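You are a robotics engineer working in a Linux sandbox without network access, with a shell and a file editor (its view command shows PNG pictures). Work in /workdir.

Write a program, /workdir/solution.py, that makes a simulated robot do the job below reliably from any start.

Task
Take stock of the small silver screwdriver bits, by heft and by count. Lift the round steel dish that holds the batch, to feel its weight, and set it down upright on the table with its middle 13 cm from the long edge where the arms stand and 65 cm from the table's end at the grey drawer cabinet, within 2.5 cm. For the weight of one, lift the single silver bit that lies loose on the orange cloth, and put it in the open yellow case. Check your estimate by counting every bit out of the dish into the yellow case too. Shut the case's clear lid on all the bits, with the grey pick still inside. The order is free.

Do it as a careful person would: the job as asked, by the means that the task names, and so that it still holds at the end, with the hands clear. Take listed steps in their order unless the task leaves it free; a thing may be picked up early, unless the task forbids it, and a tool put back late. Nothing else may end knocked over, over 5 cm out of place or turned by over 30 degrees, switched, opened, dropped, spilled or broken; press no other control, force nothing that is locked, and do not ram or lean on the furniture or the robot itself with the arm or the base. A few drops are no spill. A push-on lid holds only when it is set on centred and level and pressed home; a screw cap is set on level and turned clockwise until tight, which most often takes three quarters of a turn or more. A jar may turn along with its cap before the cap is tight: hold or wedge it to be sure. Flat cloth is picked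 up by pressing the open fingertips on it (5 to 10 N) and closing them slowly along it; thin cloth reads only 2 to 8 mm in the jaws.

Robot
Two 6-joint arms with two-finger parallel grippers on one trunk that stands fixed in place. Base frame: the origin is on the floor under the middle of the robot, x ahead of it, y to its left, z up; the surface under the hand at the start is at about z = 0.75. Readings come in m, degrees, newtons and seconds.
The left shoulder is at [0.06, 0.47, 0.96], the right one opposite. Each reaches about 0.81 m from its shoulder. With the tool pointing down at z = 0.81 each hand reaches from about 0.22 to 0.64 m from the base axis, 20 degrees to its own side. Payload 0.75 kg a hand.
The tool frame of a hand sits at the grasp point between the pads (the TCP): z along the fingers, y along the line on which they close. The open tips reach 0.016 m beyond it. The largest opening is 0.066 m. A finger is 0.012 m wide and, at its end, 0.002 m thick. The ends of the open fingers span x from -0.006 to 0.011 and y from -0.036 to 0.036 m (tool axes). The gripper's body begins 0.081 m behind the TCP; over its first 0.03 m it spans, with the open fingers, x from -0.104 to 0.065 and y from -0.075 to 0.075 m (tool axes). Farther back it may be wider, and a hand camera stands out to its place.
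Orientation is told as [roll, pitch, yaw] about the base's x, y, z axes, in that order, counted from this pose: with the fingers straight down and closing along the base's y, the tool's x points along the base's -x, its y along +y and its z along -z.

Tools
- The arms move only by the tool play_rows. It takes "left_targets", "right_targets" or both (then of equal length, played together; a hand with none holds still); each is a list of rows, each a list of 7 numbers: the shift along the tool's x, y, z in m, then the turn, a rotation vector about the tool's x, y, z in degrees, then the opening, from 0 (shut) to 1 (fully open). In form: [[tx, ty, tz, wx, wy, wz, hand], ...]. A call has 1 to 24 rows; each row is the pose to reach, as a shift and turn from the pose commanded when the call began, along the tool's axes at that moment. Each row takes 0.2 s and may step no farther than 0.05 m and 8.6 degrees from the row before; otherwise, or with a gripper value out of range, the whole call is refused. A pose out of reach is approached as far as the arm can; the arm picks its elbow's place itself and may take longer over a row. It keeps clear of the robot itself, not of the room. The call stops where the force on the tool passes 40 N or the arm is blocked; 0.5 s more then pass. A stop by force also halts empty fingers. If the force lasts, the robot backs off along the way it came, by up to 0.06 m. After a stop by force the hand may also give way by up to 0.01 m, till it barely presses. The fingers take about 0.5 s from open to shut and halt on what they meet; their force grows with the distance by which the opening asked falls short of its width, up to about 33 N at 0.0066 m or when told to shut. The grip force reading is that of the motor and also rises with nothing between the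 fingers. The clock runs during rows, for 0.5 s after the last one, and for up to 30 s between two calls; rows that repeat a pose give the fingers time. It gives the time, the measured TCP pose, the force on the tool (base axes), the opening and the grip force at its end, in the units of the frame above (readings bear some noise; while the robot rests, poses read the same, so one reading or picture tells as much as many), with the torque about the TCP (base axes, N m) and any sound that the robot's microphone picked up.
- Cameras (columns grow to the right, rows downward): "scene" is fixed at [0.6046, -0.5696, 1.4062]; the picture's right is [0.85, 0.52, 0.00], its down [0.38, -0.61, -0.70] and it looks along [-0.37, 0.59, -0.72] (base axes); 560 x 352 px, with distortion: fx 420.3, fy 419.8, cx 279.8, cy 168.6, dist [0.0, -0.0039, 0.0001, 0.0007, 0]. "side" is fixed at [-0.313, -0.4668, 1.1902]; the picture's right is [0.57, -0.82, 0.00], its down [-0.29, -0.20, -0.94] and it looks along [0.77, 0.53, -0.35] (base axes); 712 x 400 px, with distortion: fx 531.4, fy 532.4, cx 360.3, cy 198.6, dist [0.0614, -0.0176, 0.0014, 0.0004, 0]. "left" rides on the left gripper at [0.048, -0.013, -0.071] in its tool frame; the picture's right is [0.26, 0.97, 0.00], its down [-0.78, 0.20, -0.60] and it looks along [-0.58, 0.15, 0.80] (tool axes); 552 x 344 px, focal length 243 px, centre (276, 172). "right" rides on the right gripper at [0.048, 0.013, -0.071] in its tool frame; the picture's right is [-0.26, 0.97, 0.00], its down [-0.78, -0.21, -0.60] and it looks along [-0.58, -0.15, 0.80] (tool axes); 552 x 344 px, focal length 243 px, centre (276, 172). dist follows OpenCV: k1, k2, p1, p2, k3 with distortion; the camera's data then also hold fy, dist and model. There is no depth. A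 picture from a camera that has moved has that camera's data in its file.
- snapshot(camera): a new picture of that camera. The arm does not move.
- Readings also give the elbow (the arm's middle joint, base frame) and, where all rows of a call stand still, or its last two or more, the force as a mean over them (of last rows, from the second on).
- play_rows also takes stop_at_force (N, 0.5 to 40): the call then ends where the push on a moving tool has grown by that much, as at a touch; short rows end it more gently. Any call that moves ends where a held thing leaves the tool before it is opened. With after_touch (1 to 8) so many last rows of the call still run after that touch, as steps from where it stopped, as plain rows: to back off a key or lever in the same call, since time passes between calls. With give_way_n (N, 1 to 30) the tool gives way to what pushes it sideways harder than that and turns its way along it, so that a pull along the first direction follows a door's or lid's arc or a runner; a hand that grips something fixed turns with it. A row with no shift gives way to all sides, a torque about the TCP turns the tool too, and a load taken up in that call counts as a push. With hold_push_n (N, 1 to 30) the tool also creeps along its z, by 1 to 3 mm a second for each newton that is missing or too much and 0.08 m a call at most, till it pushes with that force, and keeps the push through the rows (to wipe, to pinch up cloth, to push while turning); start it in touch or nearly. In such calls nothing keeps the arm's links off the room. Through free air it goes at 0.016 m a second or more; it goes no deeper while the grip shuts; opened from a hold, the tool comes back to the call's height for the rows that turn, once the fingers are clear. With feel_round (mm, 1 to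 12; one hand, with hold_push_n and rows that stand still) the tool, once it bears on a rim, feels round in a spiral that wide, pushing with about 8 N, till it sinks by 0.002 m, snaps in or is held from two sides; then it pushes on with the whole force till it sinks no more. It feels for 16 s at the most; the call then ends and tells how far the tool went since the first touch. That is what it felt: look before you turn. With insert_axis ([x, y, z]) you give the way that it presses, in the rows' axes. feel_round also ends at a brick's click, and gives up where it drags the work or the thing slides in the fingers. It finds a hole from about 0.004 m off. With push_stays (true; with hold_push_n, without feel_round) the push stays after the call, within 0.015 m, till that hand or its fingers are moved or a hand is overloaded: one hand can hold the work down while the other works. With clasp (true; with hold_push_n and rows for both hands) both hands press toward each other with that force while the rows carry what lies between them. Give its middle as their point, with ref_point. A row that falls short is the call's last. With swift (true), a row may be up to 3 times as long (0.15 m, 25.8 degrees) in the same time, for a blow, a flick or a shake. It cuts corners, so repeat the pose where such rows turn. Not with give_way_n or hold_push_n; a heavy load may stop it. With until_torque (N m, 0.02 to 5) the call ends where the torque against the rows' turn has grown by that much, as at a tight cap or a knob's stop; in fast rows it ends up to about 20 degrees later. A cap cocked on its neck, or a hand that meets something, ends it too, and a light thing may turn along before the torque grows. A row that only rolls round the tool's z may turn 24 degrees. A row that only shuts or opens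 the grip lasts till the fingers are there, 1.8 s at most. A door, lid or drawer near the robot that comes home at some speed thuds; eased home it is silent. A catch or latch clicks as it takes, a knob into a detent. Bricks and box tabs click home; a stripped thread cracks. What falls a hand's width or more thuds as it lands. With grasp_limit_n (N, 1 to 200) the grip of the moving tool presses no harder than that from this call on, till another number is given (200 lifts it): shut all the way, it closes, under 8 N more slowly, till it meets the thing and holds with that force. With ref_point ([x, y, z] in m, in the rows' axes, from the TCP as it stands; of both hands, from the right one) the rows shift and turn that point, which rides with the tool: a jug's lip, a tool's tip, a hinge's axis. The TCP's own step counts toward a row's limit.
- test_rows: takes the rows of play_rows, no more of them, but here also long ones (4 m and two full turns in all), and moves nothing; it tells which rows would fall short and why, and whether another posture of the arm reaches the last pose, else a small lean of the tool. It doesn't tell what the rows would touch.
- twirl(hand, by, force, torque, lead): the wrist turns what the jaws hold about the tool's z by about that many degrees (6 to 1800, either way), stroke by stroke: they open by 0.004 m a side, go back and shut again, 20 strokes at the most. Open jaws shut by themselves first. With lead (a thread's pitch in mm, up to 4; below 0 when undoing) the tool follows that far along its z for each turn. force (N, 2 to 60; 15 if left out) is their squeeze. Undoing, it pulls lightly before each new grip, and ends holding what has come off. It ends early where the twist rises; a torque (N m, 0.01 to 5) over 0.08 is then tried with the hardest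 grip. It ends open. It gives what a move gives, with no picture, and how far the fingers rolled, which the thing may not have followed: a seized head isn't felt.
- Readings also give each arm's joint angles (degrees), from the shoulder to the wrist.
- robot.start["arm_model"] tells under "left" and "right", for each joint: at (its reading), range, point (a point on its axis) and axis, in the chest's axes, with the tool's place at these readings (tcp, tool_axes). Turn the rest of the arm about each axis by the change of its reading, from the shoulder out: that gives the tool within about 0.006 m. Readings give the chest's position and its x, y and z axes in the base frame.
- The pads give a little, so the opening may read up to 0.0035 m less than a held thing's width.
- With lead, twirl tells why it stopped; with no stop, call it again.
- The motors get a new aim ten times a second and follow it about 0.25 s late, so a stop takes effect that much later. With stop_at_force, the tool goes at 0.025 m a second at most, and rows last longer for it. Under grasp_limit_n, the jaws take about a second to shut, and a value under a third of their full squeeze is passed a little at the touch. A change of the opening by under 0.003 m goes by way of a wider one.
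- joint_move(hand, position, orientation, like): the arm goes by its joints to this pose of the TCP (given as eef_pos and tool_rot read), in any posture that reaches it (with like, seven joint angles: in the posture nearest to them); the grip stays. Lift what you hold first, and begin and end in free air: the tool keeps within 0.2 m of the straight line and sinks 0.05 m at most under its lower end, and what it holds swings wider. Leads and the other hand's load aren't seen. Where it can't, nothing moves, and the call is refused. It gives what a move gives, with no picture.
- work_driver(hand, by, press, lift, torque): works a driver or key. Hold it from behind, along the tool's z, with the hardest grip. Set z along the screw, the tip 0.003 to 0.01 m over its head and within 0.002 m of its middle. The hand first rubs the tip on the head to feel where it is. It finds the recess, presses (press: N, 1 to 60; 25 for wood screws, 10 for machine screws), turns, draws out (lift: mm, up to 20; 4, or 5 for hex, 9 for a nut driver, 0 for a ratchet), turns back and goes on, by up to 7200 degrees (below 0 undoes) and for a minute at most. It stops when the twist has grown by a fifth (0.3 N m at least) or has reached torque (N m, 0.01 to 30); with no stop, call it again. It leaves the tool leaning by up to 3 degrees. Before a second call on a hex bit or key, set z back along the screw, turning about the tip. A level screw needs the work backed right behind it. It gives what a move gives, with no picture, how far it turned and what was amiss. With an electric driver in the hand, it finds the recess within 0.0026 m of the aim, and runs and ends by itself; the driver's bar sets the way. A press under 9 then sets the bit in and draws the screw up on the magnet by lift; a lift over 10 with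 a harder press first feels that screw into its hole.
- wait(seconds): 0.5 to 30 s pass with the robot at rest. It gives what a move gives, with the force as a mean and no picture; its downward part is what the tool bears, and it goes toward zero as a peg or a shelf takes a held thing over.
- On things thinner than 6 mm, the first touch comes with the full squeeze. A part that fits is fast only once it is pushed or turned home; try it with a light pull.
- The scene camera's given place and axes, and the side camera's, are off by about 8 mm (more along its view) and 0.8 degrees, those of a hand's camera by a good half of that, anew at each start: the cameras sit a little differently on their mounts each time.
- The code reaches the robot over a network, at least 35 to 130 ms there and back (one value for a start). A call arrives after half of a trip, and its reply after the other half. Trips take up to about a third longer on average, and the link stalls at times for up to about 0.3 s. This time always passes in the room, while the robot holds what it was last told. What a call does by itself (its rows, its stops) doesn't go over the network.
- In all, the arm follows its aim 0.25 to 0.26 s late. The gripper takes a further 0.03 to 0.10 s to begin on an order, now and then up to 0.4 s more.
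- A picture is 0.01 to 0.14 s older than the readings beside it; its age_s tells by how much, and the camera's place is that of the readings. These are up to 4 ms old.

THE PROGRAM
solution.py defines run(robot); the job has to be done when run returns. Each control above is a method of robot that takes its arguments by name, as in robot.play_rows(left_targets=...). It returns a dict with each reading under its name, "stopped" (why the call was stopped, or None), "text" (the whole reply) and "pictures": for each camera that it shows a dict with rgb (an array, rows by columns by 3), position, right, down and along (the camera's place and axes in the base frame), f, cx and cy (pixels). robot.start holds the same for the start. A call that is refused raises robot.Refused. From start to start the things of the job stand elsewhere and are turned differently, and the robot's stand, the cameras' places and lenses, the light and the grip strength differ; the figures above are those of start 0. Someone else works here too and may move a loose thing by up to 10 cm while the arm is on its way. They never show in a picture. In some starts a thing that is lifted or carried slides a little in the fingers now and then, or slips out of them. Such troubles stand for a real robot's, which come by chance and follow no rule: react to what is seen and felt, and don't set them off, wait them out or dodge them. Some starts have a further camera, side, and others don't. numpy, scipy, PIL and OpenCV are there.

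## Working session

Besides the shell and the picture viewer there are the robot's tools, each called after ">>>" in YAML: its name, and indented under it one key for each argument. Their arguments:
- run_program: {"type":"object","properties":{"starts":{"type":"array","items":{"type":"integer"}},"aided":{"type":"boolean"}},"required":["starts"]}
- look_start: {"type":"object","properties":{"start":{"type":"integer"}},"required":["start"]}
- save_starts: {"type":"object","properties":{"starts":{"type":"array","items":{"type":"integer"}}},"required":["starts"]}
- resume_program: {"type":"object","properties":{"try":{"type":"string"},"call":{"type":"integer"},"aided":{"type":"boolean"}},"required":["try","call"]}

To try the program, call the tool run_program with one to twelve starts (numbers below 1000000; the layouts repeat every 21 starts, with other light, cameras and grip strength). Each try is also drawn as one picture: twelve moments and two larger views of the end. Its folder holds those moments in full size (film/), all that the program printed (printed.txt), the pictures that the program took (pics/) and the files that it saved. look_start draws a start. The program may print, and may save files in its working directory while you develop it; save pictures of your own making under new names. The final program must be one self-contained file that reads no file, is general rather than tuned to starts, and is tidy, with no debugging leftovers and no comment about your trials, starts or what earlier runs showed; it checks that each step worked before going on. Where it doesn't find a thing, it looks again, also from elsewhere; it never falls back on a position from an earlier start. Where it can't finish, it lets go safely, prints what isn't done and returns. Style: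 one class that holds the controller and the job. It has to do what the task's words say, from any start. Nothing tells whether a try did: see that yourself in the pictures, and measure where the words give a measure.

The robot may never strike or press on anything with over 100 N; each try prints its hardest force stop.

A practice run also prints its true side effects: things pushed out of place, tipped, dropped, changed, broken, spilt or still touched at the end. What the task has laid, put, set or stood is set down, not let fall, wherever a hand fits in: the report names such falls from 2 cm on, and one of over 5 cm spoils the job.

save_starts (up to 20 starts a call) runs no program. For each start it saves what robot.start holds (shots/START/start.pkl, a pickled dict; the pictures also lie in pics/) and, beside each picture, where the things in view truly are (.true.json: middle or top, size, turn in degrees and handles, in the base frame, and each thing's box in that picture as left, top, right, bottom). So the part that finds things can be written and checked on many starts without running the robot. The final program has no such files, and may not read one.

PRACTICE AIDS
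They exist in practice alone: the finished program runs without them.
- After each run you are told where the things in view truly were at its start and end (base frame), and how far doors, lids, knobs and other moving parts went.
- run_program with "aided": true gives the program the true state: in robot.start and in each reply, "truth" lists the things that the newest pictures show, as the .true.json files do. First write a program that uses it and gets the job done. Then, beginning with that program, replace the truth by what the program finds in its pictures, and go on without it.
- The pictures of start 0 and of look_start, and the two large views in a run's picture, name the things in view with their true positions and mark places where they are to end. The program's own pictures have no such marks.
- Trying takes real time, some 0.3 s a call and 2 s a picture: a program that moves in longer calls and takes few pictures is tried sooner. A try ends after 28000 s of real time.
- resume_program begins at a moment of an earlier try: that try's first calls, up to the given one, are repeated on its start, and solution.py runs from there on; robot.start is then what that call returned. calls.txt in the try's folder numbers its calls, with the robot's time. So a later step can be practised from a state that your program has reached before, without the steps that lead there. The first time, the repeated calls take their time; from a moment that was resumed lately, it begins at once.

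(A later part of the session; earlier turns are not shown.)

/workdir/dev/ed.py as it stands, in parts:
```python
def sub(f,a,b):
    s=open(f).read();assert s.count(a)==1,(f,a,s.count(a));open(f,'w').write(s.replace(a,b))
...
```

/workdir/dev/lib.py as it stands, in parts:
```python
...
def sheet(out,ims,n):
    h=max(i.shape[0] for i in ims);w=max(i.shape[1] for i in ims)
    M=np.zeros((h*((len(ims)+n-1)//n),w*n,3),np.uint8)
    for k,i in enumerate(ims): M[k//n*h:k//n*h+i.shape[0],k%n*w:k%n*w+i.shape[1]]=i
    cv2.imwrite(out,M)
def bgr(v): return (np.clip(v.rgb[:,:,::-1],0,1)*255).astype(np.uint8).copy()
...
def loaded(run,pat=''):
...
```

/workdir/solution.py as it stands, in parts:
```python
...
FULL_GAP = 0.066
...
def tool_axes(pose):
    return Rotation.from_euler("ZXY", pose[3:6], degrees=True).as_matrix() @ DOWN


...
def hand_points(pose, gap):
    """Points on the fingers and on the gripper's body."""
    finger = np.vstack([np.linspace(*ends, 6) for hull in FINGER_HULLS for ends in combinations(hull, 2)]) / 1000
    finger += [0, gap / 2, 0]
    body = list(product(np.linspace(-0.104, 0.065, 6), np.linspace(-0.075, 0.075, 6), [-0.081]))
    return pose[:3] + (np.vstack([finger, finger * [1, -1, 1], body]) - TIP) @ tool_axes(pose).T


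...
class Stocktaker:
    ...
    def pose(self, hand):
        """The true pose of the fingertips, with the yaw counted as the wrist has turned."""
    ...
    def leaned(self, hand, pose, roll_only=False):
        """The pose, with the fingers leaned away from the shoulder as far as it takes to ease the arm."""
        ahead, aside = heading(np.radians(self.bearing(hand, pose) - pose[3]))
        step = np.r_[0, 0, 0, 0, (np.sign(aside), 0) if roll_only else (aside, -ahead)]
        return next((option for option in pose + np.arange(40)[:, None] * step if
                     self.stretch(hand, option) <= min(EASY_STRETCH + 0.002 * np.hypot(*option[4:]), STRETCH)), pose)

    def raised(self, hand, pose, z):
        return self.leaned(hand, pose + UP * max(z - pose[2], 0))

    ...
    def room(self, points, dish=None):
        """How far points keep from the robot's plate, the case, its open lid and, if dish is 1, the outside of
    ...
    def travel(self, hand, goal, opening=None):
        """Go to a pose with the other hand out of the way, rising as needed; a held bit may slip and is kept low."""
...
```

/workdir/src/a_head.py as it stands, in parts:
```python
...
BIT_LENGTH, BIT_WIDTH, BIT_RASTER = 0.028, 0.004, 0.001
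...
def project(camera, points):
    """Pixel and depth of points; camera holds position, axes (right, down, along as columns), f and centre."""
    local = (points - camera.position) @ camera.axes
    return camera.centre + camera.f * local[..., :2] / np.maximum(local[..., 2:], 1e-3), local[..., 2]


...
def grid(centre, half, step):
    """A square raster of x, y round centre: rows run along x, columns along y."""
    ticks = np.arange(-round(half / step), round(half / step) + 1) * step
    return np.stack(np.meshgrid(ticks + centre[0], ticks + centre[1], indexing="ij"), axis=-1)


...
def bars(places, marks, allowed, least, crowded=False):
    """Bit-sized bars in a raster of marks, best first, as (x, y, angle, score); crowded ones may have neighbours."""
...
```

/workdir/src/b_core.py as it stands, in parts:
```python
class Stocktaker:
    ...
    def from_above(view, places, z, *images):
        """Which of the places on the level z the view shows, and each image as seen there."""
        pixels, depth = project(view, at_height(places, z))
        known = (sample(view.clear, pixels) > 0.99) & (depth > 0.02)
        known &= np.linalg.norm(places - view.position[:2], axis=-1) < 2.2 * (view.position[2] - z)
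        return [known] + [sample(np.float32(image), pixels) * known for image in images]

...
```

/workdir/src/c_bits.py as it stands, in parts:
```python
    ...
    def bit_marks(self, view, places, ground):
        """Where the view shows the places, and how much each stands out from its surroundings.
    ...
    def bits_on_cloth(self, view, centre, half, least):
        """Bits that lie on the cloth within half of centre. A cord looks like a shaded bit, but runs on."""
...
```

```bash
cd /workdir && cat src/d_job.py
```

```text
    # ------------------------------------------------------------------ finding a way

    def bearing(self, hand, point):
        x, y = point[:2] - self.arms[hand].shoulder[:2]
        return np.degrees(np.arctan2(y, x))

    def distance(self, hand, *points):
        return max(np.linalg.norm(point[:2] - self.arms[hand].shoulder[:2]) for point in points)

    def hand_for(self, *points):
        """The hand that has to reach least far."""
        return min(HANDS, key=lambda hand: self.distance(hand, *points))

    def eye_for(self, point):
        """The hand that is out already, if it can look at the point."""
        return next((hand for hand in self.busy if self.distance(hand, point) < 0.69), self.hand_for(point))

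    def leaned(self, hand, pose, roll_only=False):
        """The pose, with the fingers leaned away from the shoulder as far as it takes to ease the arm."""
        ahead, aside = heading(np.radians(self.bearing(hand, pose) - pose[3]))
        step = np.r_[0, 0, 0, 0, (np.sign(aside), 0) if roll_only else (aside, -ahead)]
        return next((option for option in pose + np.arange(40)[:, None] * step if
                     self.stretch(hand, option) <= min(EASY_STRETCH + 0.002 * np.hypot(*option[4:]), STRETCH)), pose)

    def raised(self, hand, pose, z):
        return self.leaned(hand, pose + UP * max(z - pose[2], 0))

    def over_case(self, hand, u, v, z, roll_only=False):
        case = self.place("case")
        return self.leaned(hand, np.r_[to_world(case, [u, v]), z, np.degrees(case[2]), 0, 0], roll_only)

    def room(self, points, dish=None):
        """How far points keep from the robot's plate, the case, its open lid and, if dish is 1, the outside of
        the dish's wall or, if it is -1, its inside."""
        z = points[:, 2]
        u, v = to_local(self.place("case"), points[:, :2]).T
        beyond = [(points[:, 0] - PLATE_X, z - PLATE_Z),
                  (np.abs(u) - CASE_HALF[0], np.abs(v) - CASE_HALF[1], z - CASE_RIM_Z - LID_DEPTH * self.clicked)]
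        if not self.clicked:
            beyond.append((np.abs(u - 0.064) - 0.028, np.abs(v) - CASE_HALF[1], z - 0.821))
        if dish:
            wall = DISH_RADIUS - (DISH_RIM_Z - z) * np.tan(np.radians(DISH_SLANT))
            beyond.append((dish * (np.linalg.norm(points[:, :2] - self.place("dish")[:2], axis=1) - wall),
                           z - DISH_RIM_Z))
        return min(np.max(sides, axis=0).min() for sides in beyond)

    def travel(self, hand, goal, opening=None):
        """Go to a pose with the other hand out of the way, rising as needed; a held bit may slip and is kept low."""
        for other in self.busy - {hand}:
            self.park(other)
        self.busy.add(hand)
        arm, start = self.arms[hand], self.pose(hand)
        gap = arm.opening if opening is None else opening
        levels = TRAVEL_LEVELS if arm.taken_at is None else (BIT_LEVEL,) + TRAVEL_LEVELS
        first, last = self.raised(hand, start, levels[0]), self.raised(hand, goal, levels[0])
        count = max(np.linalg.norm((last - first)[:3]) / 0.029, np.linalg.norm((last - first)[3:]) / 6.8)
        route = np.linspace(first, last, int(count) + 2)
        clear = [next((z for z in levels if self.room(hand_points(self.raised(hand, pose, z), gap), dish=1) > 0.005),
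                      levels[-1]) for pose in route]
        route = [self.raised(hand, pose, z) for pose, z in zip(route, maximum_filter1d(clear, 3))]
        self.move(hand, *route, goal, opening=gap, rest=1)

    def park(self, hand):
        self.busy.discard(hand)
        self.move(hand, self.raised(hand, self.pose(hand), TRAVEL_LEVELS[-1]))
        self.move(hand, PARKED[hand], opening=FULL_GAP, rest=1)

    # ------------------------------------------------------------------ looking round

    def survey(self):
        """Find the table's corner, the case and the dish."""
        first = {hand: self.make_view(hand, self.robot.start["pictures"][hand]) for hand in HANDS}
        for hand in reversed(HANDS):
            self.park(hand)
        for hand in HANDS:
            view = self.picture(hand)
            self.find_fingers([first[hand], view])
            self.learn(view, ["table"])
            self.learn(first[hand], ["case", "dish"])
        for done, (x, y, pitch) in enumerate(LOOKOUTS):
            if done >= 2 and self.seen >= {"edge", "end", "case", "dish"}:
                break
            hand = self.hand_for(np.array([x, y]))
            self.travel(hand, self.leaned(hand, np.array([x, y, 0.99, 0, 0, pitch])))
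            self.look(hand, table=True)
        if not self.seen >= {"edge", "end"}:
            raise GiveUp("the table's corner was not seen")
        for thing in {"case", "dish"} - self.seen:
            self.find(thing, np.array([0.39, 0.0]))

    def look_at(self, hand, point, swing, z):
        """A view of a point on the table from a little before it, swung round it by so many degrees."""
        yaw = self.bearing(hand, point) + swing
        self.travel(hand, self.leaned(hand, np.r_[point[:2] - 0.07 * heading(np.radians(yaw)), z, yaw, 0, 0]), FULL_GAP)
        return self.look(hand)

    def spots_round(self, point):
        """Places on the table to look at, nearest to the point first."""
        spots = [np.array(spot) for spot in product((0.28, 0.39, 0.5), np.arange(-0.42, 0.43, 0.12))]
        return sorted(spots, key=lambda spot: np.linalg.norm(spot - point[:2]))

    def find(self, thing, near):
        for spot in self.spots_round(near):
            if thing in self.look_at(self.eye_for(spot), spot, 0, 0.93).found:
                return
        raise GiveUp(f"the {thing} is nowhere to be seen")

    def inspect(self, hand, thing):
        """Three close views of the thing as it now stands, from different sides; they also calibrate the arm."""
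        views = []
        sense = np.sign(self.pose(hand)[3] - self.bearing(hand, self.place(thing))) or 1.0
        for swing, z in 2 * [(45, 0.865), (0, 0.85), (-45, 0.845), (-22, 0.87), (22, 0.85)]:
            view = self.look_at(hand, self.place(thing), sense * swing, z)
            if thing in view.found:
                views = [view] + views * (thing not in view.moved)
            elif not views:
                self.find(thing, self.place(thing))
            if len(views) == 3:
                self.calibrated.add(hand)
                return views
        raise GiveUp(f"the {thing} cannot be made out")

    # ------------------------------------------------------------------ holding and weighing

    def load(self, hand):
        return -self.reading.get(hand + "_mean force", self.reading[hand + "_wrist_force"])[2]

    def weigh(self, hand):
        """The load on the hand; the mean of rising and sinking cancels most of the joints' friction."""
        pose, loads = self.pose(hand), []
        for stop in (pose + 0.012 * UP, pose):
            self.move(hand, stop, speed=0.05, rest=4)
            loads.append(self.load(hand))
        return np.mean(loads)

    def touch_down(self, hand, pose):
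        """Feel for the ground at a pose, then come just down to it; False if the fingers meet something higher."""
        self.move(hand, pose + 0.009 * UP, speed=0.05, rest=1)
        for depth in (0.002, 0.005):
            self.move(hand, pose - depth * UP, speed=0.025, rest=1, free=False)
            ground = self.pose(hand)[2] - pose[2]
            if ground > 0.0015 - depth:
                break
        if ground > 0.006:
            return False
        self.move(hand, pose + (ground + 0.01) * UP, speed=0.05)
        self.move(hand, pose + (ground + 0.004) * UP, speed=0.025, rest=1)
        for depth in (0.0, 0.001, 0.002, 0.003):
            self.move(hand, pose + (ground - depth) * UP, speed=0.025, rest=1, free=False)
            if self.pose(hand)[2] < pose[2] + ground + 0.0006:
                break
        return True

    def take(self, hand, widest):
        """Shut the fingers; True if they hold something no wider than that."""
        if self.grip(hand, 0.0) and EMPTY_GAP < self.gap(hand) < widest:
            self.arms[hand].taken_at = self.pose(hand)[2]
        return self.arms[hand].taken_at is not None

    def release(self, hand, opening):
        self.arms[hand].taken_at = None
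        self.grip(hand, opening)

    def let_go(self):
        """Set down what a hand still holds, and take both hands away."""
        for hand in list(self.busy):
            arm, pose = self.arms[hand], self.pose(hand)
            level, arm.taken_at = arm.taken_at, None
            try:
                if level is not None:
                    self.move(hand, pose + UP * (level - pose[2]), speed=0.04, free=False)
                    self.release(hand, self.gap(hand) + 0.008)
                self.park(hand)
            except self.failures as reason:
                print(f"Not done: taking the {hand} hand away ({reason}).")

    # ------------------------------------------------------------------ the bits

    def pick_pose(self, hand, bit, ground):
        """Fingertips on the ground on either side of the bit, or None.

        Near a wall they shift across the bit; where that is not enough, they lean along it and stand askew to it."""
        bearing, across, options = self.bearing(hand, bit), heading(bit[2] + np.pi / 2), []
        for skew, pitch in product((0, 20, -20, 40, -40), (0, 15, -15, 30, -30)):
            for half_turn, shift in product((0, -180, 180), PICK_SHIFTS[abs(skew)]):
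                swing = wrap(np.degrees(bit[2]) + skew - bearing, 180) + half_turn
                pose = self.leaned(hand, np.r_[bit[:2] + shift * across, LEVEL[ground], bearing + swing, 0, pitch])
                pose += UP * (LEVEL[ground] - hand_points(pose, PICK_GAP)[:, 2].min())
                room = self.room(hand_points(pose + 0.002 * UP, PICK_GAP), dish=-1 if ground == "dish" else 1)
                awkward = 0.3 * abs(shift) + 1e-5 * (abs(swing) + 10 * abs(skew) + 6 * abs(pitch))
                if room > -0.006 and self.reaches(hand, pose):
                    options.append((min(room, 0.003) - awkward, pose))
            if any(score > 0.001 for score, _ in options):
                break
        return max(options, key=lambda option: option[0])[1] if options else None

    def hover(self, hand, pose):
        """A view from as low over the pose as the open fingers have room for."""
        for z in pose[2] + np.arange(0.04, 0.1, 0.01):
            if self.room(hand_points(self.raised(hand, pose, z), FULL_GAP), dish=1) > 0.005:
                break
        self.travel(hand, self.raised(hand, pose, z), FULL_GAP)
        return self.look(hand)

    def line_up(self, hand, bit, ground, views):
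        """Hover over a bit and look again; the pose to take it in, or None. The views showed it in the dish."""
        for _ in range(3):
            pose = self.pick_pose(hand, bit, ground)
            if pose is None:
                return None
            view = self.hover(hand, pose)
            if ground == "cloth":
                bits = self.bits_on_cloth(view, bit, 0.04, TRACE if bit[3] > SURE else FAINT)
            else:
                bits = [] if "dish" in view.moved else self.bits_in_dish(views + [view] * ("dish" in view.found))
            if not bits:
                return None
            last, bit = bit, min(bits, key=lambda other: np.linalg.norm(other[:2] - bit[:2]))
            if np.linalg.norm(bit[:2] - last[:2]) < 0.012 and abs(wrap(bit[2] - last[2], np.pi)) < 0.3:
                return self.pick_pose(hand, bit, ground)
        return None

    def pick(self, hand, bit, ground, views):
        """Take a bit and lift it; False if the fingers did not get it."""
        pose = self.line_up(hand, bit, ground, views)
        if pose is None:
            return False
        weigh = ground == "cloth" and not self.stowed
        tare = self.weigh(hand) if weigh else 0.0
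        self.grip(hand, PICK_GAP)
        held = self.touch_down(hand, pose) and self.take(hand, 0.0045 if ground == "cloth" else 0.009)
        if not held:
            self.release(hand, 0.012)
        self.move(hand, self.raised(hand, pose, TRAVEL_LEVELS[0]), speed=0.06)
        if held and weigh:
            print(f"One bit weighs {max(self.weigh(hand) - tare, 0):.1f} N; the joints tell no finer than about 1 N.")
        return held

    def put_in_case(self, hand):
        """Lay the held bit in a free place of the case."""
        slot = max(CASE_SLOTS, key=lambda slot: min([1] + [np.abs(to_local(bit, slot) / [0.02, 0.012]).max()
                                                           for bit in self.stowed]))
        vain = 0
        for _ in range(12):
            ahead, z = CASE_VIEWS[vain % len(CASE_VIEWS)]
            self.travel(hand, self.over_case(hand, slot[0] + ahead, slot[1], z))
            view = self.look(hand)
            if "case" in view.found and "case" not in view.moved:
                break
            vain = 0 if "case" in view.found else vain + 1
        else:
            raise GiveUp("the case is not under the hand")
        if vain:
            self.travel(hand, self.over_case(hand, *slot, BIT_LEVEL))
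        self.move(hand, self.over_case(hand, *slot, CASE_FLOOR_Z + 0.013), speed=0.05, rest=1)
        self.move(hand, self.over_case(hand, *slot, CASE_FLOOR_Z + 0.003), speed=0.03, rest=1, free=False)
        self.release(hand, self.gap(hand) + 0.004)  # opened wider, the fingers may jam between the ribs
        self.laid += 1
        self.move(hand, self.over_case(hand, *slot, TRAVEL_LEVELS[0]), speed=0.06)

    def ferry(self, hand, bit, ground, views=None):
        """Take one bit to the case and count what lies there afterwards; False if no bit was lifted."""
        if hand not in self.calibrated:
            self.inspect(hand, "case")
        try:
            if not self.pick(hand, bit, ground, views):
                self.misses.append(bit[:2])
                return False
            self.put_in_case(hand)
        except Slipped:
            self.drops.append(self.pose(hand)[:2])
        self.stowed = self.bits_in_case(self.inspect(hand, "case"))
        return True

    def untried(self, bits):
        """The bits, less those that the fingers have missed too often for how clearly they show."""
        return [bit for bit in bits
                if sum(np.linalg.norm(bit[:2] - miss) < 0.008 for miss in self.misses) < bit[3] / 0.06]

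    def fetch_from_cloth(self, near, looks):
        """Search the cloth round a point and ferry the first bit that is found; faint ones count in a second round."""
        for least, spot in product((SURE, FAINT), self.spots_round(near)[:looks]):
            view = self.look_at(self.eye_for(spot), spot, next(self.swings), 0.87)
            for bit in self.untried(self.bits_on_cloth(view, spot, 0.2, least))[:2]:
                hand = self.hand_for(bit, self.place("case"))
                if self.distance(hand, bit) < PICK_RANGE and self.ferry(hand, bit, "cloth"):
                    return True
        return False

    def stow_loose_bit(self):
        self.inspect(self.hand_for(self.place("case")), "case")
        for looks in (6, 6, 6, 24, 6):
            fetched = self.fetch_from_cloth(self.drops.pop() if self.drops else self.place("case"), looks)
            if self.stowed or (self.laid and not fetched):
                self.loose, self.drops = 1, []
                return
        raise GiveUp("it was not found or not held")

    def count_out(self):
        """Ferry bits till the dish is seen empty, then gather those that were dropped or are missing."""
        doubts = 0  # faint marks followed up in vain
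        for _ in range(30):
            hand = self.hand_for(self.place("dish"), self.place("case"))
            views = self.inspect(hand, "dish")
            bits = self.untried(self.bits_in_dish(views))
            clear = [bit for bit in bits if bit[3] > 0.17]
            counted = len(self.stowed) - self.loose
            self.batch = max(self.batch, counted + len(clear))
            missing = self.batch - counted
            if clear:
                self.ferry(hand, clear[0], "dish", views)
            elif bits and doubts < (8 if missing else 2):
                doubts += not self.ferry(hand, bits[0], "dish", views)
            elif self.drops:
                self.fetch_from_cloth(self.drops.pop(), 4)
            elif not missing or not self.fetch_from_cloth(self.place("case"), 12):
                break
        else:
            raise GiveUp("the dish does not get empty")
        print(f"By count the batch is {self.batch} bits; {len(self.stowed)} bits in all are seen in the case.")
        if max(len(self.stowed), self.laid) < self.batch + self.loose:
            print(f"Not done: {missing} of the bits could not be found again.")

    # ------------------------------------------------------------------ the dish

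    def goal(self):
        return to_world(self.place("table"), GOAL_ON_TABLE)

    def look_at_goal(self):
        """See the goal and the table's edge before it in one picture."""
        hand = self.eye_for(self.goal())
        self.travel(hand, self.leaned(hand, np.array([0.29, self.goal()[1], 0.97, 0, 0, 25])), FULL_GAP)
        self.look(hand, table=True)

    def plan_carry(self, target):
        """Hand, side of the rim and free spot that bring the dish nearest to the target."""
        centre = self.place("dish")[:2]
        for spot in np.linspace(target, centre, int(np.linalg.norm(target - centre) / 0.01) + 2):
            if self.room(dish_points(spot, 0)) < 0 and np.linalg.norm(spot - centre) > 0.001:
                continue
            for hand in sorted(HANDS, key=lambda hand: self.distance(hand, centre, spot)):
                for azimuth in SIDE[hand] * np.array([112, 127, 97, 142, 82, 157, 67]):
                    poses = [rim_pose(hand, place, azimuth, RIM_DEPTH, lift)
                             for place in (centre, spot) for lift in (0, HEFT_LIFT)]
                    if all(self.reaches(hand, pose) and self.room(hand_points(pose, RIM_GAP)) > 0.003
                           for pose in poses):
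                        return hand, azimuth, spot
        raise GiveUp("no hand can take the dish")

    def dish_route(self, start, end):
        """Waypoints that lead the dish past the front of the case, and the lift that clears what is in the way."""
        route = np.linspace(start, end, int(np.linalg.norm(end - start) / 0.015) + 2)
        for point in route[1:-1]:
            while point[0] > PLATE_X + DISH_RADIUS + 0.008 and self.room(dish_points(point, 0)) < 0.005:
                point[0] -= 0.004
        clear = min(self.room(dish_points(point, CARRY_LIFT - 0.015)) for point in route) > 0
        return route, CARRY_LIFT if clear else 0.1

    def carry_dish(self, target, weigh=False):
        """Take the dish by its wall and set it down at or towards the target; False if it was not held throughout."""
        hand, azimuth, spot = self.plan_carry(target)
        if hand not in self.calibrated:
            self.inspect(hand, "dish")
            return False

        def at(depth, lift=0.0, centre=None):
            return rim_pose(hand, self.place("dish")[:2] if centre is None else centre, azimuth, depth, lift)

        for depth in (-0.09, -0.03):
            self.travel(hand, self.leaned(hand, at(depth)), FULL_GAP)
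            view = self.look(hand)
            if "dish" not in view.found or "dish" in view.moved:
                return False
        tare = self.weigh(hand) if weigh else 0.0
        self.move(hand, at(-0.01), opening=RIM_GAP, speed=0.05)
        self.move(hand, at(RIM_DEPTH), speed=0.05, rest=1)
        held = self.take(hand, 0.008)
        try:
            if held:
                route, lift = self.dish_route(self.place("dish")[:2], spot)
                self.move(hand, at(RIM_DEPTH, CARRY_LIFT), speed=0.05)
                if weigh:
                    self.move(hand, at(RIM_DEPTH, HEFT_LIFT), speed=0.05)
                    print(f"The dish with its batch weighs about {self.weigh(hand) - tare:.1f} N.")
                self.move(hand, *[at(RIM_DEPTH, lift, point) for point in route], speed=0.08)
                self.move(hand, at(RIM_DEPTH, 0.018, spot), speed=0.04, free=False)
                self.move(hand, at(RIM_DEPTH, -0.002, spot), speed=0.03, rest=1, free=False)
        except Slipped:
            held = False
        self.release(hand, 0.025)
        pose = self.pose(hand)
        self.state[STATE["dish"]][:2] += pose[:2] - at(RIM_DEPTH)[:2]
        self.covariance[STATE["dish"], STATE["dish"]] += np.diag([0.01, 0.01, 0]) ** 2
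        self.move(hand, pose + at(-0.04) - at(RIM_DEPTH), speed=0.06)
        return held

    def heft_dish(self):
        """Lift the dish with its batch; it goes to its goal now unless it is handier for counting where it stands."""
        self.look_at_goal()
        for _ in range(7):
            dish, case = self.place("dish")[:2], self.place("case")[:2]
            spots = [self.goal(), dish] if np.linalg.norm(dish - case) > 0.15 else [self.goal()]
            target = min(spots, key=lambda spot: self.distance(self.hand_for(spot, case), spot, case))
            if self.carry_dish(target, weigh=True):
                return
            self.inspect(self.eye_for(self.place("dish")), "dish")
        raise GiveUp("the dish could not be held")

    def place_dish(self):
        for _ in range(8):
            self.inspect(self.eye_for(self.place("dish")), "dish")
            self.look_at_goal()
            if np.linalg.norm(self.place("dish")[:2] - self.goal()) < GOAL_SLACK:
                return
            self.carry_dish(self.goal())
        raise GiveUp("the dish does not come to its place")

    # ------------------------------------------------------------------ the lid

    def shut_lid(self):
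        """Sweep the lid over with the shut fingers and press on it till the latch clicks."""
        for _ in range(4):
            hand = self.hand_for(to_world(self.place("case"), [BEHIND_LID, 0]))
            self.inspect(hand, "case")

            def at(u, z):
                return self.over_case(hand, u, 0, z, roll_only=True)

            self.travel(hand, at(-0.02, 0.86))
            if "case" in self.look(hand).moved:
                continue
            self.travel(hand, at(BEHIND_LID, 0.86), 0.0)
            self.move(hand, at(BEHIND_LID, 0.767), speed=0.06)
            angles = [131, 125, 120, 115, 110, 105, 100, 92, 85, 72, 60, 45, 30, 16, 3]
            self.move(hand, *[at(*lid_push(angle)) for angle in angles], at(-0.018, 0.776), speed=0.05, free=False)
            for z in (0.768, 0.764, 0.76):
                if not self.clicked:
                    self.move(hand, at(-0.018, z), speed=0.03, rest=1, free=False)
            self.move(hand, at(-0.025, TRAVEL_LEVELS[0]), speed=0.06)
            if self.clicked:
                return
        raise GiveUp("its latch did not click")

    # ------------------------------------------------------------------ the job

    def attempt(self, step, name):
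        """Do a step, once more if it fails; True if it worked."""
        for last in (False, True):
            try:
                step()
                return True
            except self.failures as reason:
                if last:
                    print(f"Not done: {name} ({reason}).")
                self.let_go()
        return False

    def work(self):
        if not self.attempt(self.survey, "the whole job"):
            return
        self.attempt(self.stow_loose_bit, "putting the loose bit in the case")
        self.attempt(self.heft_dish, "hefting the dish")
        if self.attempt(self.count_out, "counting the bits into the case"):
            self.attempt(self.shut_lid, "shutting the lid")
        else:
            print("Not done: shutting the lid (bits may still be in the dish).")
        self.attempt(self.place_dish, "setting the dish in its place")
        self.let_go()


def run(robot):
    Stocktaker(robot).work()
```

```bash
cd /workdir && cat dev/cov.py dev/lib.py dev/clothv.py dev/wide.py; ls runs/020_start2 | head; ls runs | tail -30
```

```text
exec(open('dev/lib.py').read())
run=sys.argv[1];ims=[];n=0
for J,v in loaded(run,'fetch_from_cloth/look_at#'):
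    b=np.array([float(a) for a in sys.argv[2].split(',')]+[0.752]);u,d=project(v,b)
    k=J.from_above(v,b[None,:2],0.752)[0][0];n+=1
    inpic=d>0 and 0<u[0]<552 and 0<u[1]<344
    if inpic:
        f=[x for x in J.bits_on_cloth(v,b,0.03,0.03) if np.linalg.norm(x[:2]-b[:2])<0.012]
        print(v.index,v.hand[0],v.position.round(2).tolist(),'known',k,'%.2f'%(f[0][3] if f else 0),end=' | ')
        if k and len(ims)<6:
            im=bgr(v);cv2.circle(im,tuple(u.astype(int).tolist()),25,(0,255,0),1);cv2.putText(im,str(v.index),(3,14),0,.5,(0,255,255),1);ims.append(im)
print(n);sheet('view/a.png',ims,2)
import sys,time,pickle,glob,numpy as np,cv2
from types import SimpleNamespace
np.set_printoptions(suppress=True,linewidth=200,precision=2,formatter={'float':lambda v:'%6.1f'%v})
src=''.join(open(f).read() for f in sorted(glob.glob('/workdir/src/*.py')));exec(compile(src,'core','exec'))
def snaps(run):
    """start, and (index, tag, hand, last reading, reply) for each snapshot"""
    L=pickle.load(open(f'/workdir/runs/{run}/log.pkl','rb'))
    if isinstance(L[0],dict): return L[0],[(i,r['tag'],r['tag'][:-1],r,r) for i,r in enumerate(L) if 'taken' in r]
    out=[];last=L[0][2]
    for i,(n,kw,r,tag) in enumerate(L):
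        if n=='snapshot': out.append((i,tag,kw['camera'],last,r))
        elif 'left_eef_pos' in r: last=r
    return L[0][2],out
def views(run):
    start,S=snaps(run);J=Stocktaker(SimpleNamespace(start=start,Refused=KeyError));done=set()
    for i,tag,h,last,r in S:
        J.reading=last;J.take_readings(h);v=J.make_view(h,r['pictures'][h]);v.tag=tag;v.index=i;v.truth=r.get('truth');v.run=run
        if h not in done: J.find_fingers([J.make_view(h,start['pictures'][h]),v]);done.add(h)
        yield J,v
def sheet(out,ims,n):
    h=max(i.shape[0] for i in ims);w=max(i.shape[1] for i in ims)
    M=np.zeros((h*((len(ims)+n-1)//n),w*n,3),np.uint8)
    for k,i in enumerate(ims): M[k//n*h:k//n*h+i.shape[0],k%n*w:k%n*w+i.shape[1]]=i
    cv2.imwrite(out,M)
def bgr(v): return (np.clip(v.rgb[:,:,::-1],0,1)*255).astype(np.uint8).copy()
def overlay(J,v):
    im=bgr(v)
    cs,_=cv2.findContours(np.uint8(v.clear),cv2.RETR_LIST,cv2.CHAIN_APPROX_NONE);cv2.drawContours(im,cs,-1,(255,0,255),1)
    for t in('table','case','dish'):
        p,n,z=outline(t);u,d=project(v,at_height(to_world(J.place(t),p),z))
        for a in u[(d>0.02)&(np.abs(u).max(1)<2000)]:cv2.circle(im,tuple(np.round(a).astype(int).tolist()),1,(0,255,0) if t in v.found or t=='table' else (255,128,0),-1)
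    cv2.putText(im,f'{v.run[:3]}_{v.run[9:]} {v.index} {v.tag}',(3,14),0,0.5,(0,255,255),1)
    return im
def cached(run):
    for v in pickle.load(open(f'/workdir/cache/{run}.pkl','rb')):
        v.rgb=np.float32(v.rgb);v.clear=np.float32(v.clear);yield v
J0=Stocktaker.__new__(Stocktaker)
def loaded(run,pat=''):
    import re
    L=pickle.load(open(f'/workdir/runs/{run}/log.pkl','rb'));J=Stocktaker(SimpleNamespace(start=L[0][2],Refused=KeyError))
    for d in pickle.load(open(f'/workdir/runs/{run}/views.pkl','rb')):
        if L[d['index']][0]!='snapshot' or not re.search(pat,d['tag']+f"#{d['index']}#"): continue
        v=SimpleNamespace(**d);r=L[v.index][2];v.run=run;v.truth=r.get('truth')
        J.arms[v.hand].mount,J.arms[v.hand].mount_error=v.mount,v.mount_error
        v.rgb=cv2.GaussianBlur(r['pictures'][v.hand]['rgb'].astype(np.float32)/255,(0,0),0.6)
        v.clear=J.clear_of_fingers(v);v.masks=J.colours(v)
        for t,p in v.all.items(): J.state[STATE[t]]=p
        yield J,v
exec(open('dev/lib.py').read())
# rectified views round the true loose bit: colour, marks without and with veto
ims=[]
for a in sys.argv[1:]:
    run,pat=a.split(':')
    for J,v in loaded(run,pat):
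        B=[t['centre'] for t in v.truth if t['name']=='driver bit' and t['centre'][2]<0.754]
        if not B: continue
        c=np.array(B[0][:2])+[-0.009,0]
        pl=grid(c,0.04,0.0004);k,*ch=J.from_above(v,pl,0.752,*cv2.split(v.rgb))
        if k[100,100]==0: continue
        im=np.uint8(np.clip(np.dstack(ch[::-1]),0,1)*255)[::-1,::-1].copy();cv2.putText(im,f'{run[4:]} {v.index}',(3,14),0,.5,(0,255,0),1);ims.append(im)
        pl=grid(c,0.07,0.001)
        for g in ('cloth',):
            m=J.bit_marks(v,pl,g)[1][30:-30,30:-30]
            ims.append(cv2.resize(np.uint8(255*np.dstack([m]*3))[::-1,::-1],(201,201),interpolation=cv2.INTER_NEAREST))
sheet('view/a.png',ims[:48],8)
exec(open('dev/lib.py').read())
rows=[]
for run in sorted(r[5:] for a in sys.argv[1:] for r in glob.glob('runs/'+a)):
    n=0
    for J,v in loaded(run,'fetch_from_cloth/look_at#'):
        n+=1
        if n>14: break
        T=[np.array(t['centre']) for t in v.truth or [] if 'driver bit' in t['name'] and t['centre'][2]<0.754]
        c=v.position[:2]+0.115*v.axes[:2,2]/np.linalg.norm(v.axes[:2,2])
        for b in J.bits_on_cloth(v,c,0.24,0.15):
            true=any(np.linalg.norm(b[:2]-t[:2])<0.02 for t in T)
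            rows.append((run,v.index,true,np.linalg.norm(b[:2]-v.position[:2]),b[3],J.distance(J.hand_for(b),b),*(b[:2]-J.place('case')[:2])))
pickle.dump(rows,open('cache/wide.pkl','wb'))
R=np.array([r[2:] for r in rows],float)
for lo,hi in ((0,.1),(.1,.2),(.2,.25),(.25,.3),(.3,.5)):
    m=(R[:,1]>=lo)&(R[:,1]<hi)&(R[:,3]<0.66)
    for t in (1,0): print(lo,hi,'true ' if t else 'false',[int(((R[:,0]==t)&m&(R[:,2]>s)).sum()) for s in (0.15,0.2,0.26,0.3,0.35)],end='   ')
    print()
F=R[(R[:,0]==0)&(R[:,2]>0.24)&(R[:,3]<0.66)];print([(round(f[4]*1e3),round(f[5]*1e3),round(f[2],2).item()) for f in F])
calls.txt
film
film.png
log.pkl
out.txt
pics
printed.txt
solution.py
views.pkl
016_start2
016_start4
016_start8
017_start52
017_start53
017_start54
017_start55
017_start56
017_start57
017_start58
017_start59
017_start60
017_start61
017_start62
017_start63
018_start57
019_start10
019_start14
019_start2
019_start35
019_start5
019_start8
020_start0
020_start1
020_start11
020_start14
020_start15
020_start2
020_start4
020_start6
```

```bash
cd /workdir && cat > dev/lu.py <<'E'
exec(open('dev/lib.py').read())
run=sys.argv[1];ims=[];n=0
b=np.array([float(a) for a in sys.argv[2].split(',')]+[0.752])
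for J,v in loaded(run,'line_up/hover#'):
    u,d=project(v,b)
    if np.linalg.norm(v.position[:2]-b[:2])>0.1: continue
    k=J.from_above(v,b[None,:2],0.752)[0][0]
    f=[x for x in J.bits_on_cloth(v,b,0.03,0.03) if np.linalg.norm(x[:2]-b[:2])<0.012]
    pl=grid(b,0.06,BIT_RASTER);g=[x for x in bars(pl,J.bit_marks(v,pl,'cloth')[1],1,0.03) if np.linalg.norm(x[:2]-b[:2])<0.012]
    print(v.index,v.hand[0],v.position.round(3).tolist(),'known',k,'%.2f'%(f[0][3] if f else 0),'raw %.2f'%(g[0][3] if g else 0))
    if len(ims)<4:
        im=bgr(v);cv2.circle(im,tuple(u.astype(int).tolist()),35,(0,255,0),1);cv2.putText(im,str(v.index),(3,14),0,.5,(0,255,255),1);ims.append(im)
sheet('view/a.png',ims,2)
E
python3 dev/lu.py 020_start2 0.211,0.043; grep -c . runs/020_start2/out.txt; sed -n 1,12p runs/020_start2/out.txt | cut -c1-200
```

```text
20 l [0.251, 0.109, 0.878] known False 0.00 raw 0.00
75 l [0.276, 0.004, 0.893] known False 0.00 raw 0.00
83 l [0.277, -0.004, 0.895] known False 0.00 raw 0.04
113 l [0.274, -0.006, 0.895] known False 0.00 raw 0.00
134 l [0.217, 0.112, 0.871] known False 0.00 raw 0.00
148 l [0.276, 0.002, 0.893] known False 0.00 raw 0.00
156 l [0.276, -0.001, 0.899] known False 0.00 raw 0.00
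170 l [0.276, -0.002, 0.896] known False 0.00 raw 0.03
251 l [0.22, 0.107, 0.874] known False 0.00 raw 0.00
253 l [0.222, 0.111, 0.906] known True 0.03 raw 0.10
419 l [0.278, -0.002, 0.898] known False 0.00 raw 0.00
436 l [0.224, 0.138, 0.905] known True 0.00 raw 0.23
630 l [0.217, 0.108, 0.872] known False 0.00 raw 0.00
971
1 survey/park l t 0.8 to [317.8, 150.6, 1018.2] [-0.0, 1.0, 1.0] err [-0.2, -0.3, 0.1] gap 0.066 Fz 2.1  
2 survey/park l t 3.6 to [290.0, 420.0, 1000.0] [0.0, 0.0, 25.0] err [-4.3, 0.6, -0.7] gap 0.066 Fz 4.2  
3 survey/park r t 4.4 to [329.9, -120.7, 977.8] [0.0, -1.0, 1.0] err [-0.4, 0.1, -0.1] gap 0.066 Fz 1.6  
4 survey/park r t 7.3 to [290.0, -420.0, 1000.0] [0.0, 0.0, 25.0] err [-2.1, -0.8, 1.5] gap 0.066 Fz 2.0  
5 survey r LOOK  ('table', [206.1, -458.6], 4.8, ['edge', 'end'])
5 survey r LOOK  case [336.6, 42.3] 5.7 T[349.0, 40.0] dish [328.8, -148.8] T[330.0, -150.0] 
6 survey l LOOK  ('table', [197.7, -450.2], 5.2, ['case', 'dish', 'edge', 'end'])
6 survey l LOOK  case [341.0, 39.1] 3.7 T[349.0, 40.0] 
7 survey/travel r t 11.5 to [290.0, -280.0, 990.0] [0.0, 0.0, 22.0] err [-0.9, 2.5, -1.1] gap 0.066 Fz -2.9  
8 survey r LOOK  dish [321.4, -148.2] T[330.0, -150.0] ('table', [182.8, -449.6], 0.8, ['case', 'dish', 'edge', 'end'])
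9 survey/travel r t 14.3 to [340.0, -140.0, 990.0] [0.0, 0.0, 3.0] err [-1.6, -2.8, -0.1] gap 0.066 Fz -4.2  
10 survey r LOOK  case [338.6, 41.8] 0.9 T[349.0, 40.0] dish [320.7, -147.9] T[330.0, -150.0] ('table', [182.2, -449.4], 0.7, ['case', 'dish', 'edge', 'end'])
```

View /workdir/view/a.png

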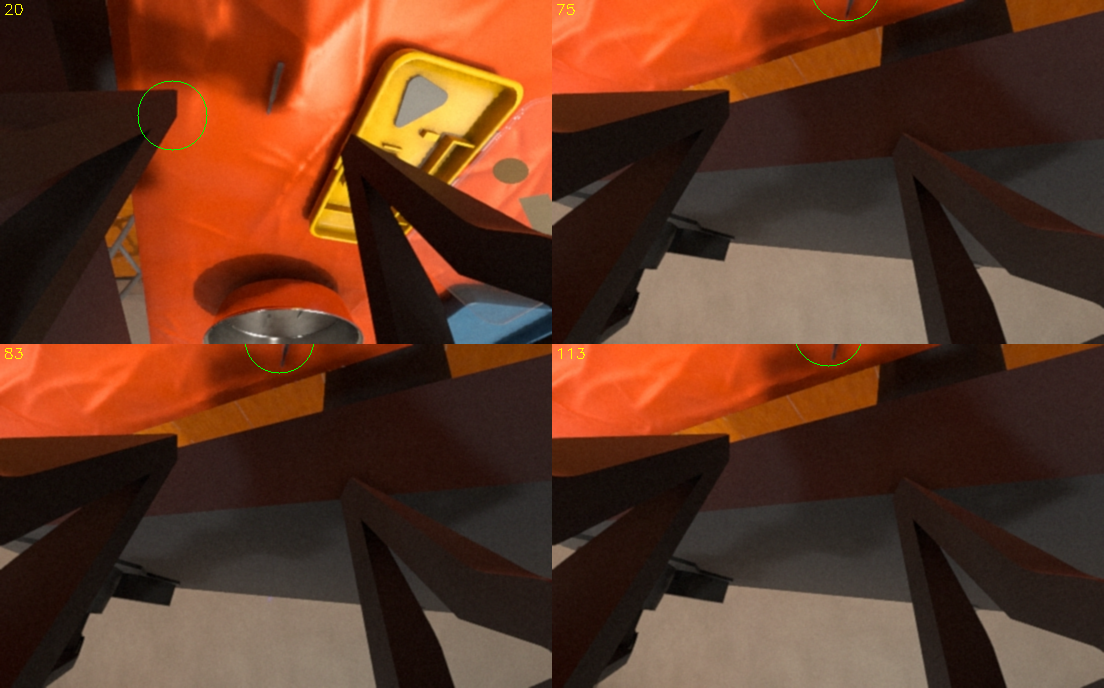

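```bash
cd /workdir && tail -1 runs/020_start2/solution.py && cat dev/ed.py dev/sm.sh dev/harness.py && python3 - <<'E'
exec(open('dev/ed.py').read())
sub(D,'''        """A view from as low over the pose as the open fingers have room for."""
        for z in pose[2] + np.arange(0.04, 0.1, 0.01):
            if self.room(hand_points(self.raised(hand, pose, z), FULL_GAP), dish=1) > 0.005:
                break
        self.travel(hand, self.raised(hand, pose, z), FULL_GAP)
''','''        """A view from as close behind the pose, along the fingers, as they have room for when open."""
        for back in np.arange(0.04, 0.1, 0.01):
            stop = self.leaned(hand, np.r_[pose[:3] - back * tool_axes(pose)[:, 2], pose[3:]])
            if self.room(hand_points(stop, FULL_GAP), dish=1) > 0.005:
                break
        self.travel(hand, stop, FULL_GAP)
''')
E
```

```text
KINDS, SALT, CASE_DY, BIT_X = ('bit',), 4, 0.02, (0.203, 0.5)
def sub(f,a,b):
    s=open(f).read();assert s.count(a)==1,(f,a,s.count(a));open(f,'w').write(s.replace(a,b))
def between(f,a,b,new):
    s=open(f).read();i=s.index(a);j=s.index(b,i+1);open(f,'w').write(s[:i]+new+s[j:])
A,B,C,D=['/workdir/src/%s.py'%n for n in('a_head','b_core','c_bits','d_job')]
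#!/bin/bash
for r in /workdir/runs/$1_start*; do echo "== $(basename $r)"; grep -E "TAKE|SLIP|STOP|GIVEUP|MOVED|BITS" $r/out.txt | sed -E 's/stow_loose_bit/loose/; s/fetch_from_cloth/ffc/; s/ T \[\[.*//; s/\{.*//; s/\.0,/,/g' | cut -c1-${2:-150}; done

# ---- development harness: displace a thing first, then let the program believe it is still at its old place ----
def disturbed(R, P):
    C = Stocktaker
    seed = int(abs(sum(R.start['left_eef_pos']) * 1e4 + sum(R.start['right_tool_rot']) * 1e3 + R.start['left_wrist_force'][0] * 70)); rng = np.random.default_rng(seed + SALT)
    kind = KINDS[rng.integers(len(KINDS))]
    J = C(R); J.survey(); old = {t: J.place(t) for t in ('case', 'dish')}
    while True:
        d = heading(rng.uniform(0, 7)) * rng.uniform(0.05, 0.1)
        if kind == 'case' and -0.035 < d[0] < 0.05 and -0.045 < d[1] < CASE_DY: break
        if kind == 'dish' and J.room(dish_points(old['dish'][:2] + d, 0)) > 0.008 and old['dish'][0] + d[0] > 0.275 and old['dish'][0] + d[0] < old['case'][0] + 0.05: break
        if kind == 'bit':
            t = old['case'][:2] + [-0.083, 0.03] + d
            if BIT_X[0] < t[0] < BIT_X[1] and J.room(np.array([[*t, 0.75]]), 1) > 0.016: break
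    yaw = rng.uniform(-8, 8) if kind == 'case' else rng.uniform(-90, 90)
    print('HARNESS', kind, (d * 1e3).round(), round(yaw)); P('HARNESS', kind, d, yaw)
    if kind == 'case':
        h = J.hand_for(J.place('case')); J.inspect(h, 'case')
        J.travel(h, J.over_case(h, -0.005, -0.039, 0.79), 0.014); J.look(h)
        J.move(h, J.over_case(h, -0.005, -0.039, 0.7555), speed=.03, free=False); J.grip(h, 0)
        p = J.pose(h) + [*d, 0.001, yaw, 0, 0]
        J.move(h, p, speed=.04, free=False); J.grip(h, 0.012); J.move(h, p + 0.08 * UP, speed=0.06)
    elif kind == 'dish':
        for _ in range(3):
            if J.carry_dish(old['dish'][:2] + d): break
    else:
        h = J.hand_for(J.place('case')); J.inspect(h, 'case')
        for _ in range(3):
            if J.pick(h, np.r_[old['case'][:2] + [-0.083, 0.03], np.pi / 2, 0.5], 'cloth', None): break
        p = J.pick_pose(h, np.r_[t, np.radians(90 + yaw), 0.5], 'cloth') + 0.002 * UP; print('put', t.round(3), p[3:].round())
        J.travel(h, p + 0.03 * UP); J.move(h, p, speed=0.03, free=False); J.release(h, 0.012); J.move(h, p + 0.06 * UP)
    for h in list(J.busy): J.park(h)
    R.start = {**R.start, **J.reading, 'pictures': {h: R.snapshot(camera=h)['pictures'][h] for h in HANDS}}
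    P('HARNESS done', len(R.log))
    K = C(R)
    for h in HANDS:
        for a in ('command', 'slip', 'lag'): setattr(K.arms[h], a, getattr(J.arms[h], a))
    if kind != 'bit':
        name = 'carry_dish' if kind == 'dish' else 'put_in_case'; orig = getattr(K, name); left = [1]
        def fooled(*a, **k):
            if left and (kind == 'case' or K.plan_carry(a[0])[0] in K.calibrated):
                left.pop(); K.state[STATE[kind]] = old[kind]; P('HARNESS fooled')
            return orig(*a, **k)
        setattr(K, name, fooled)
    return K
```

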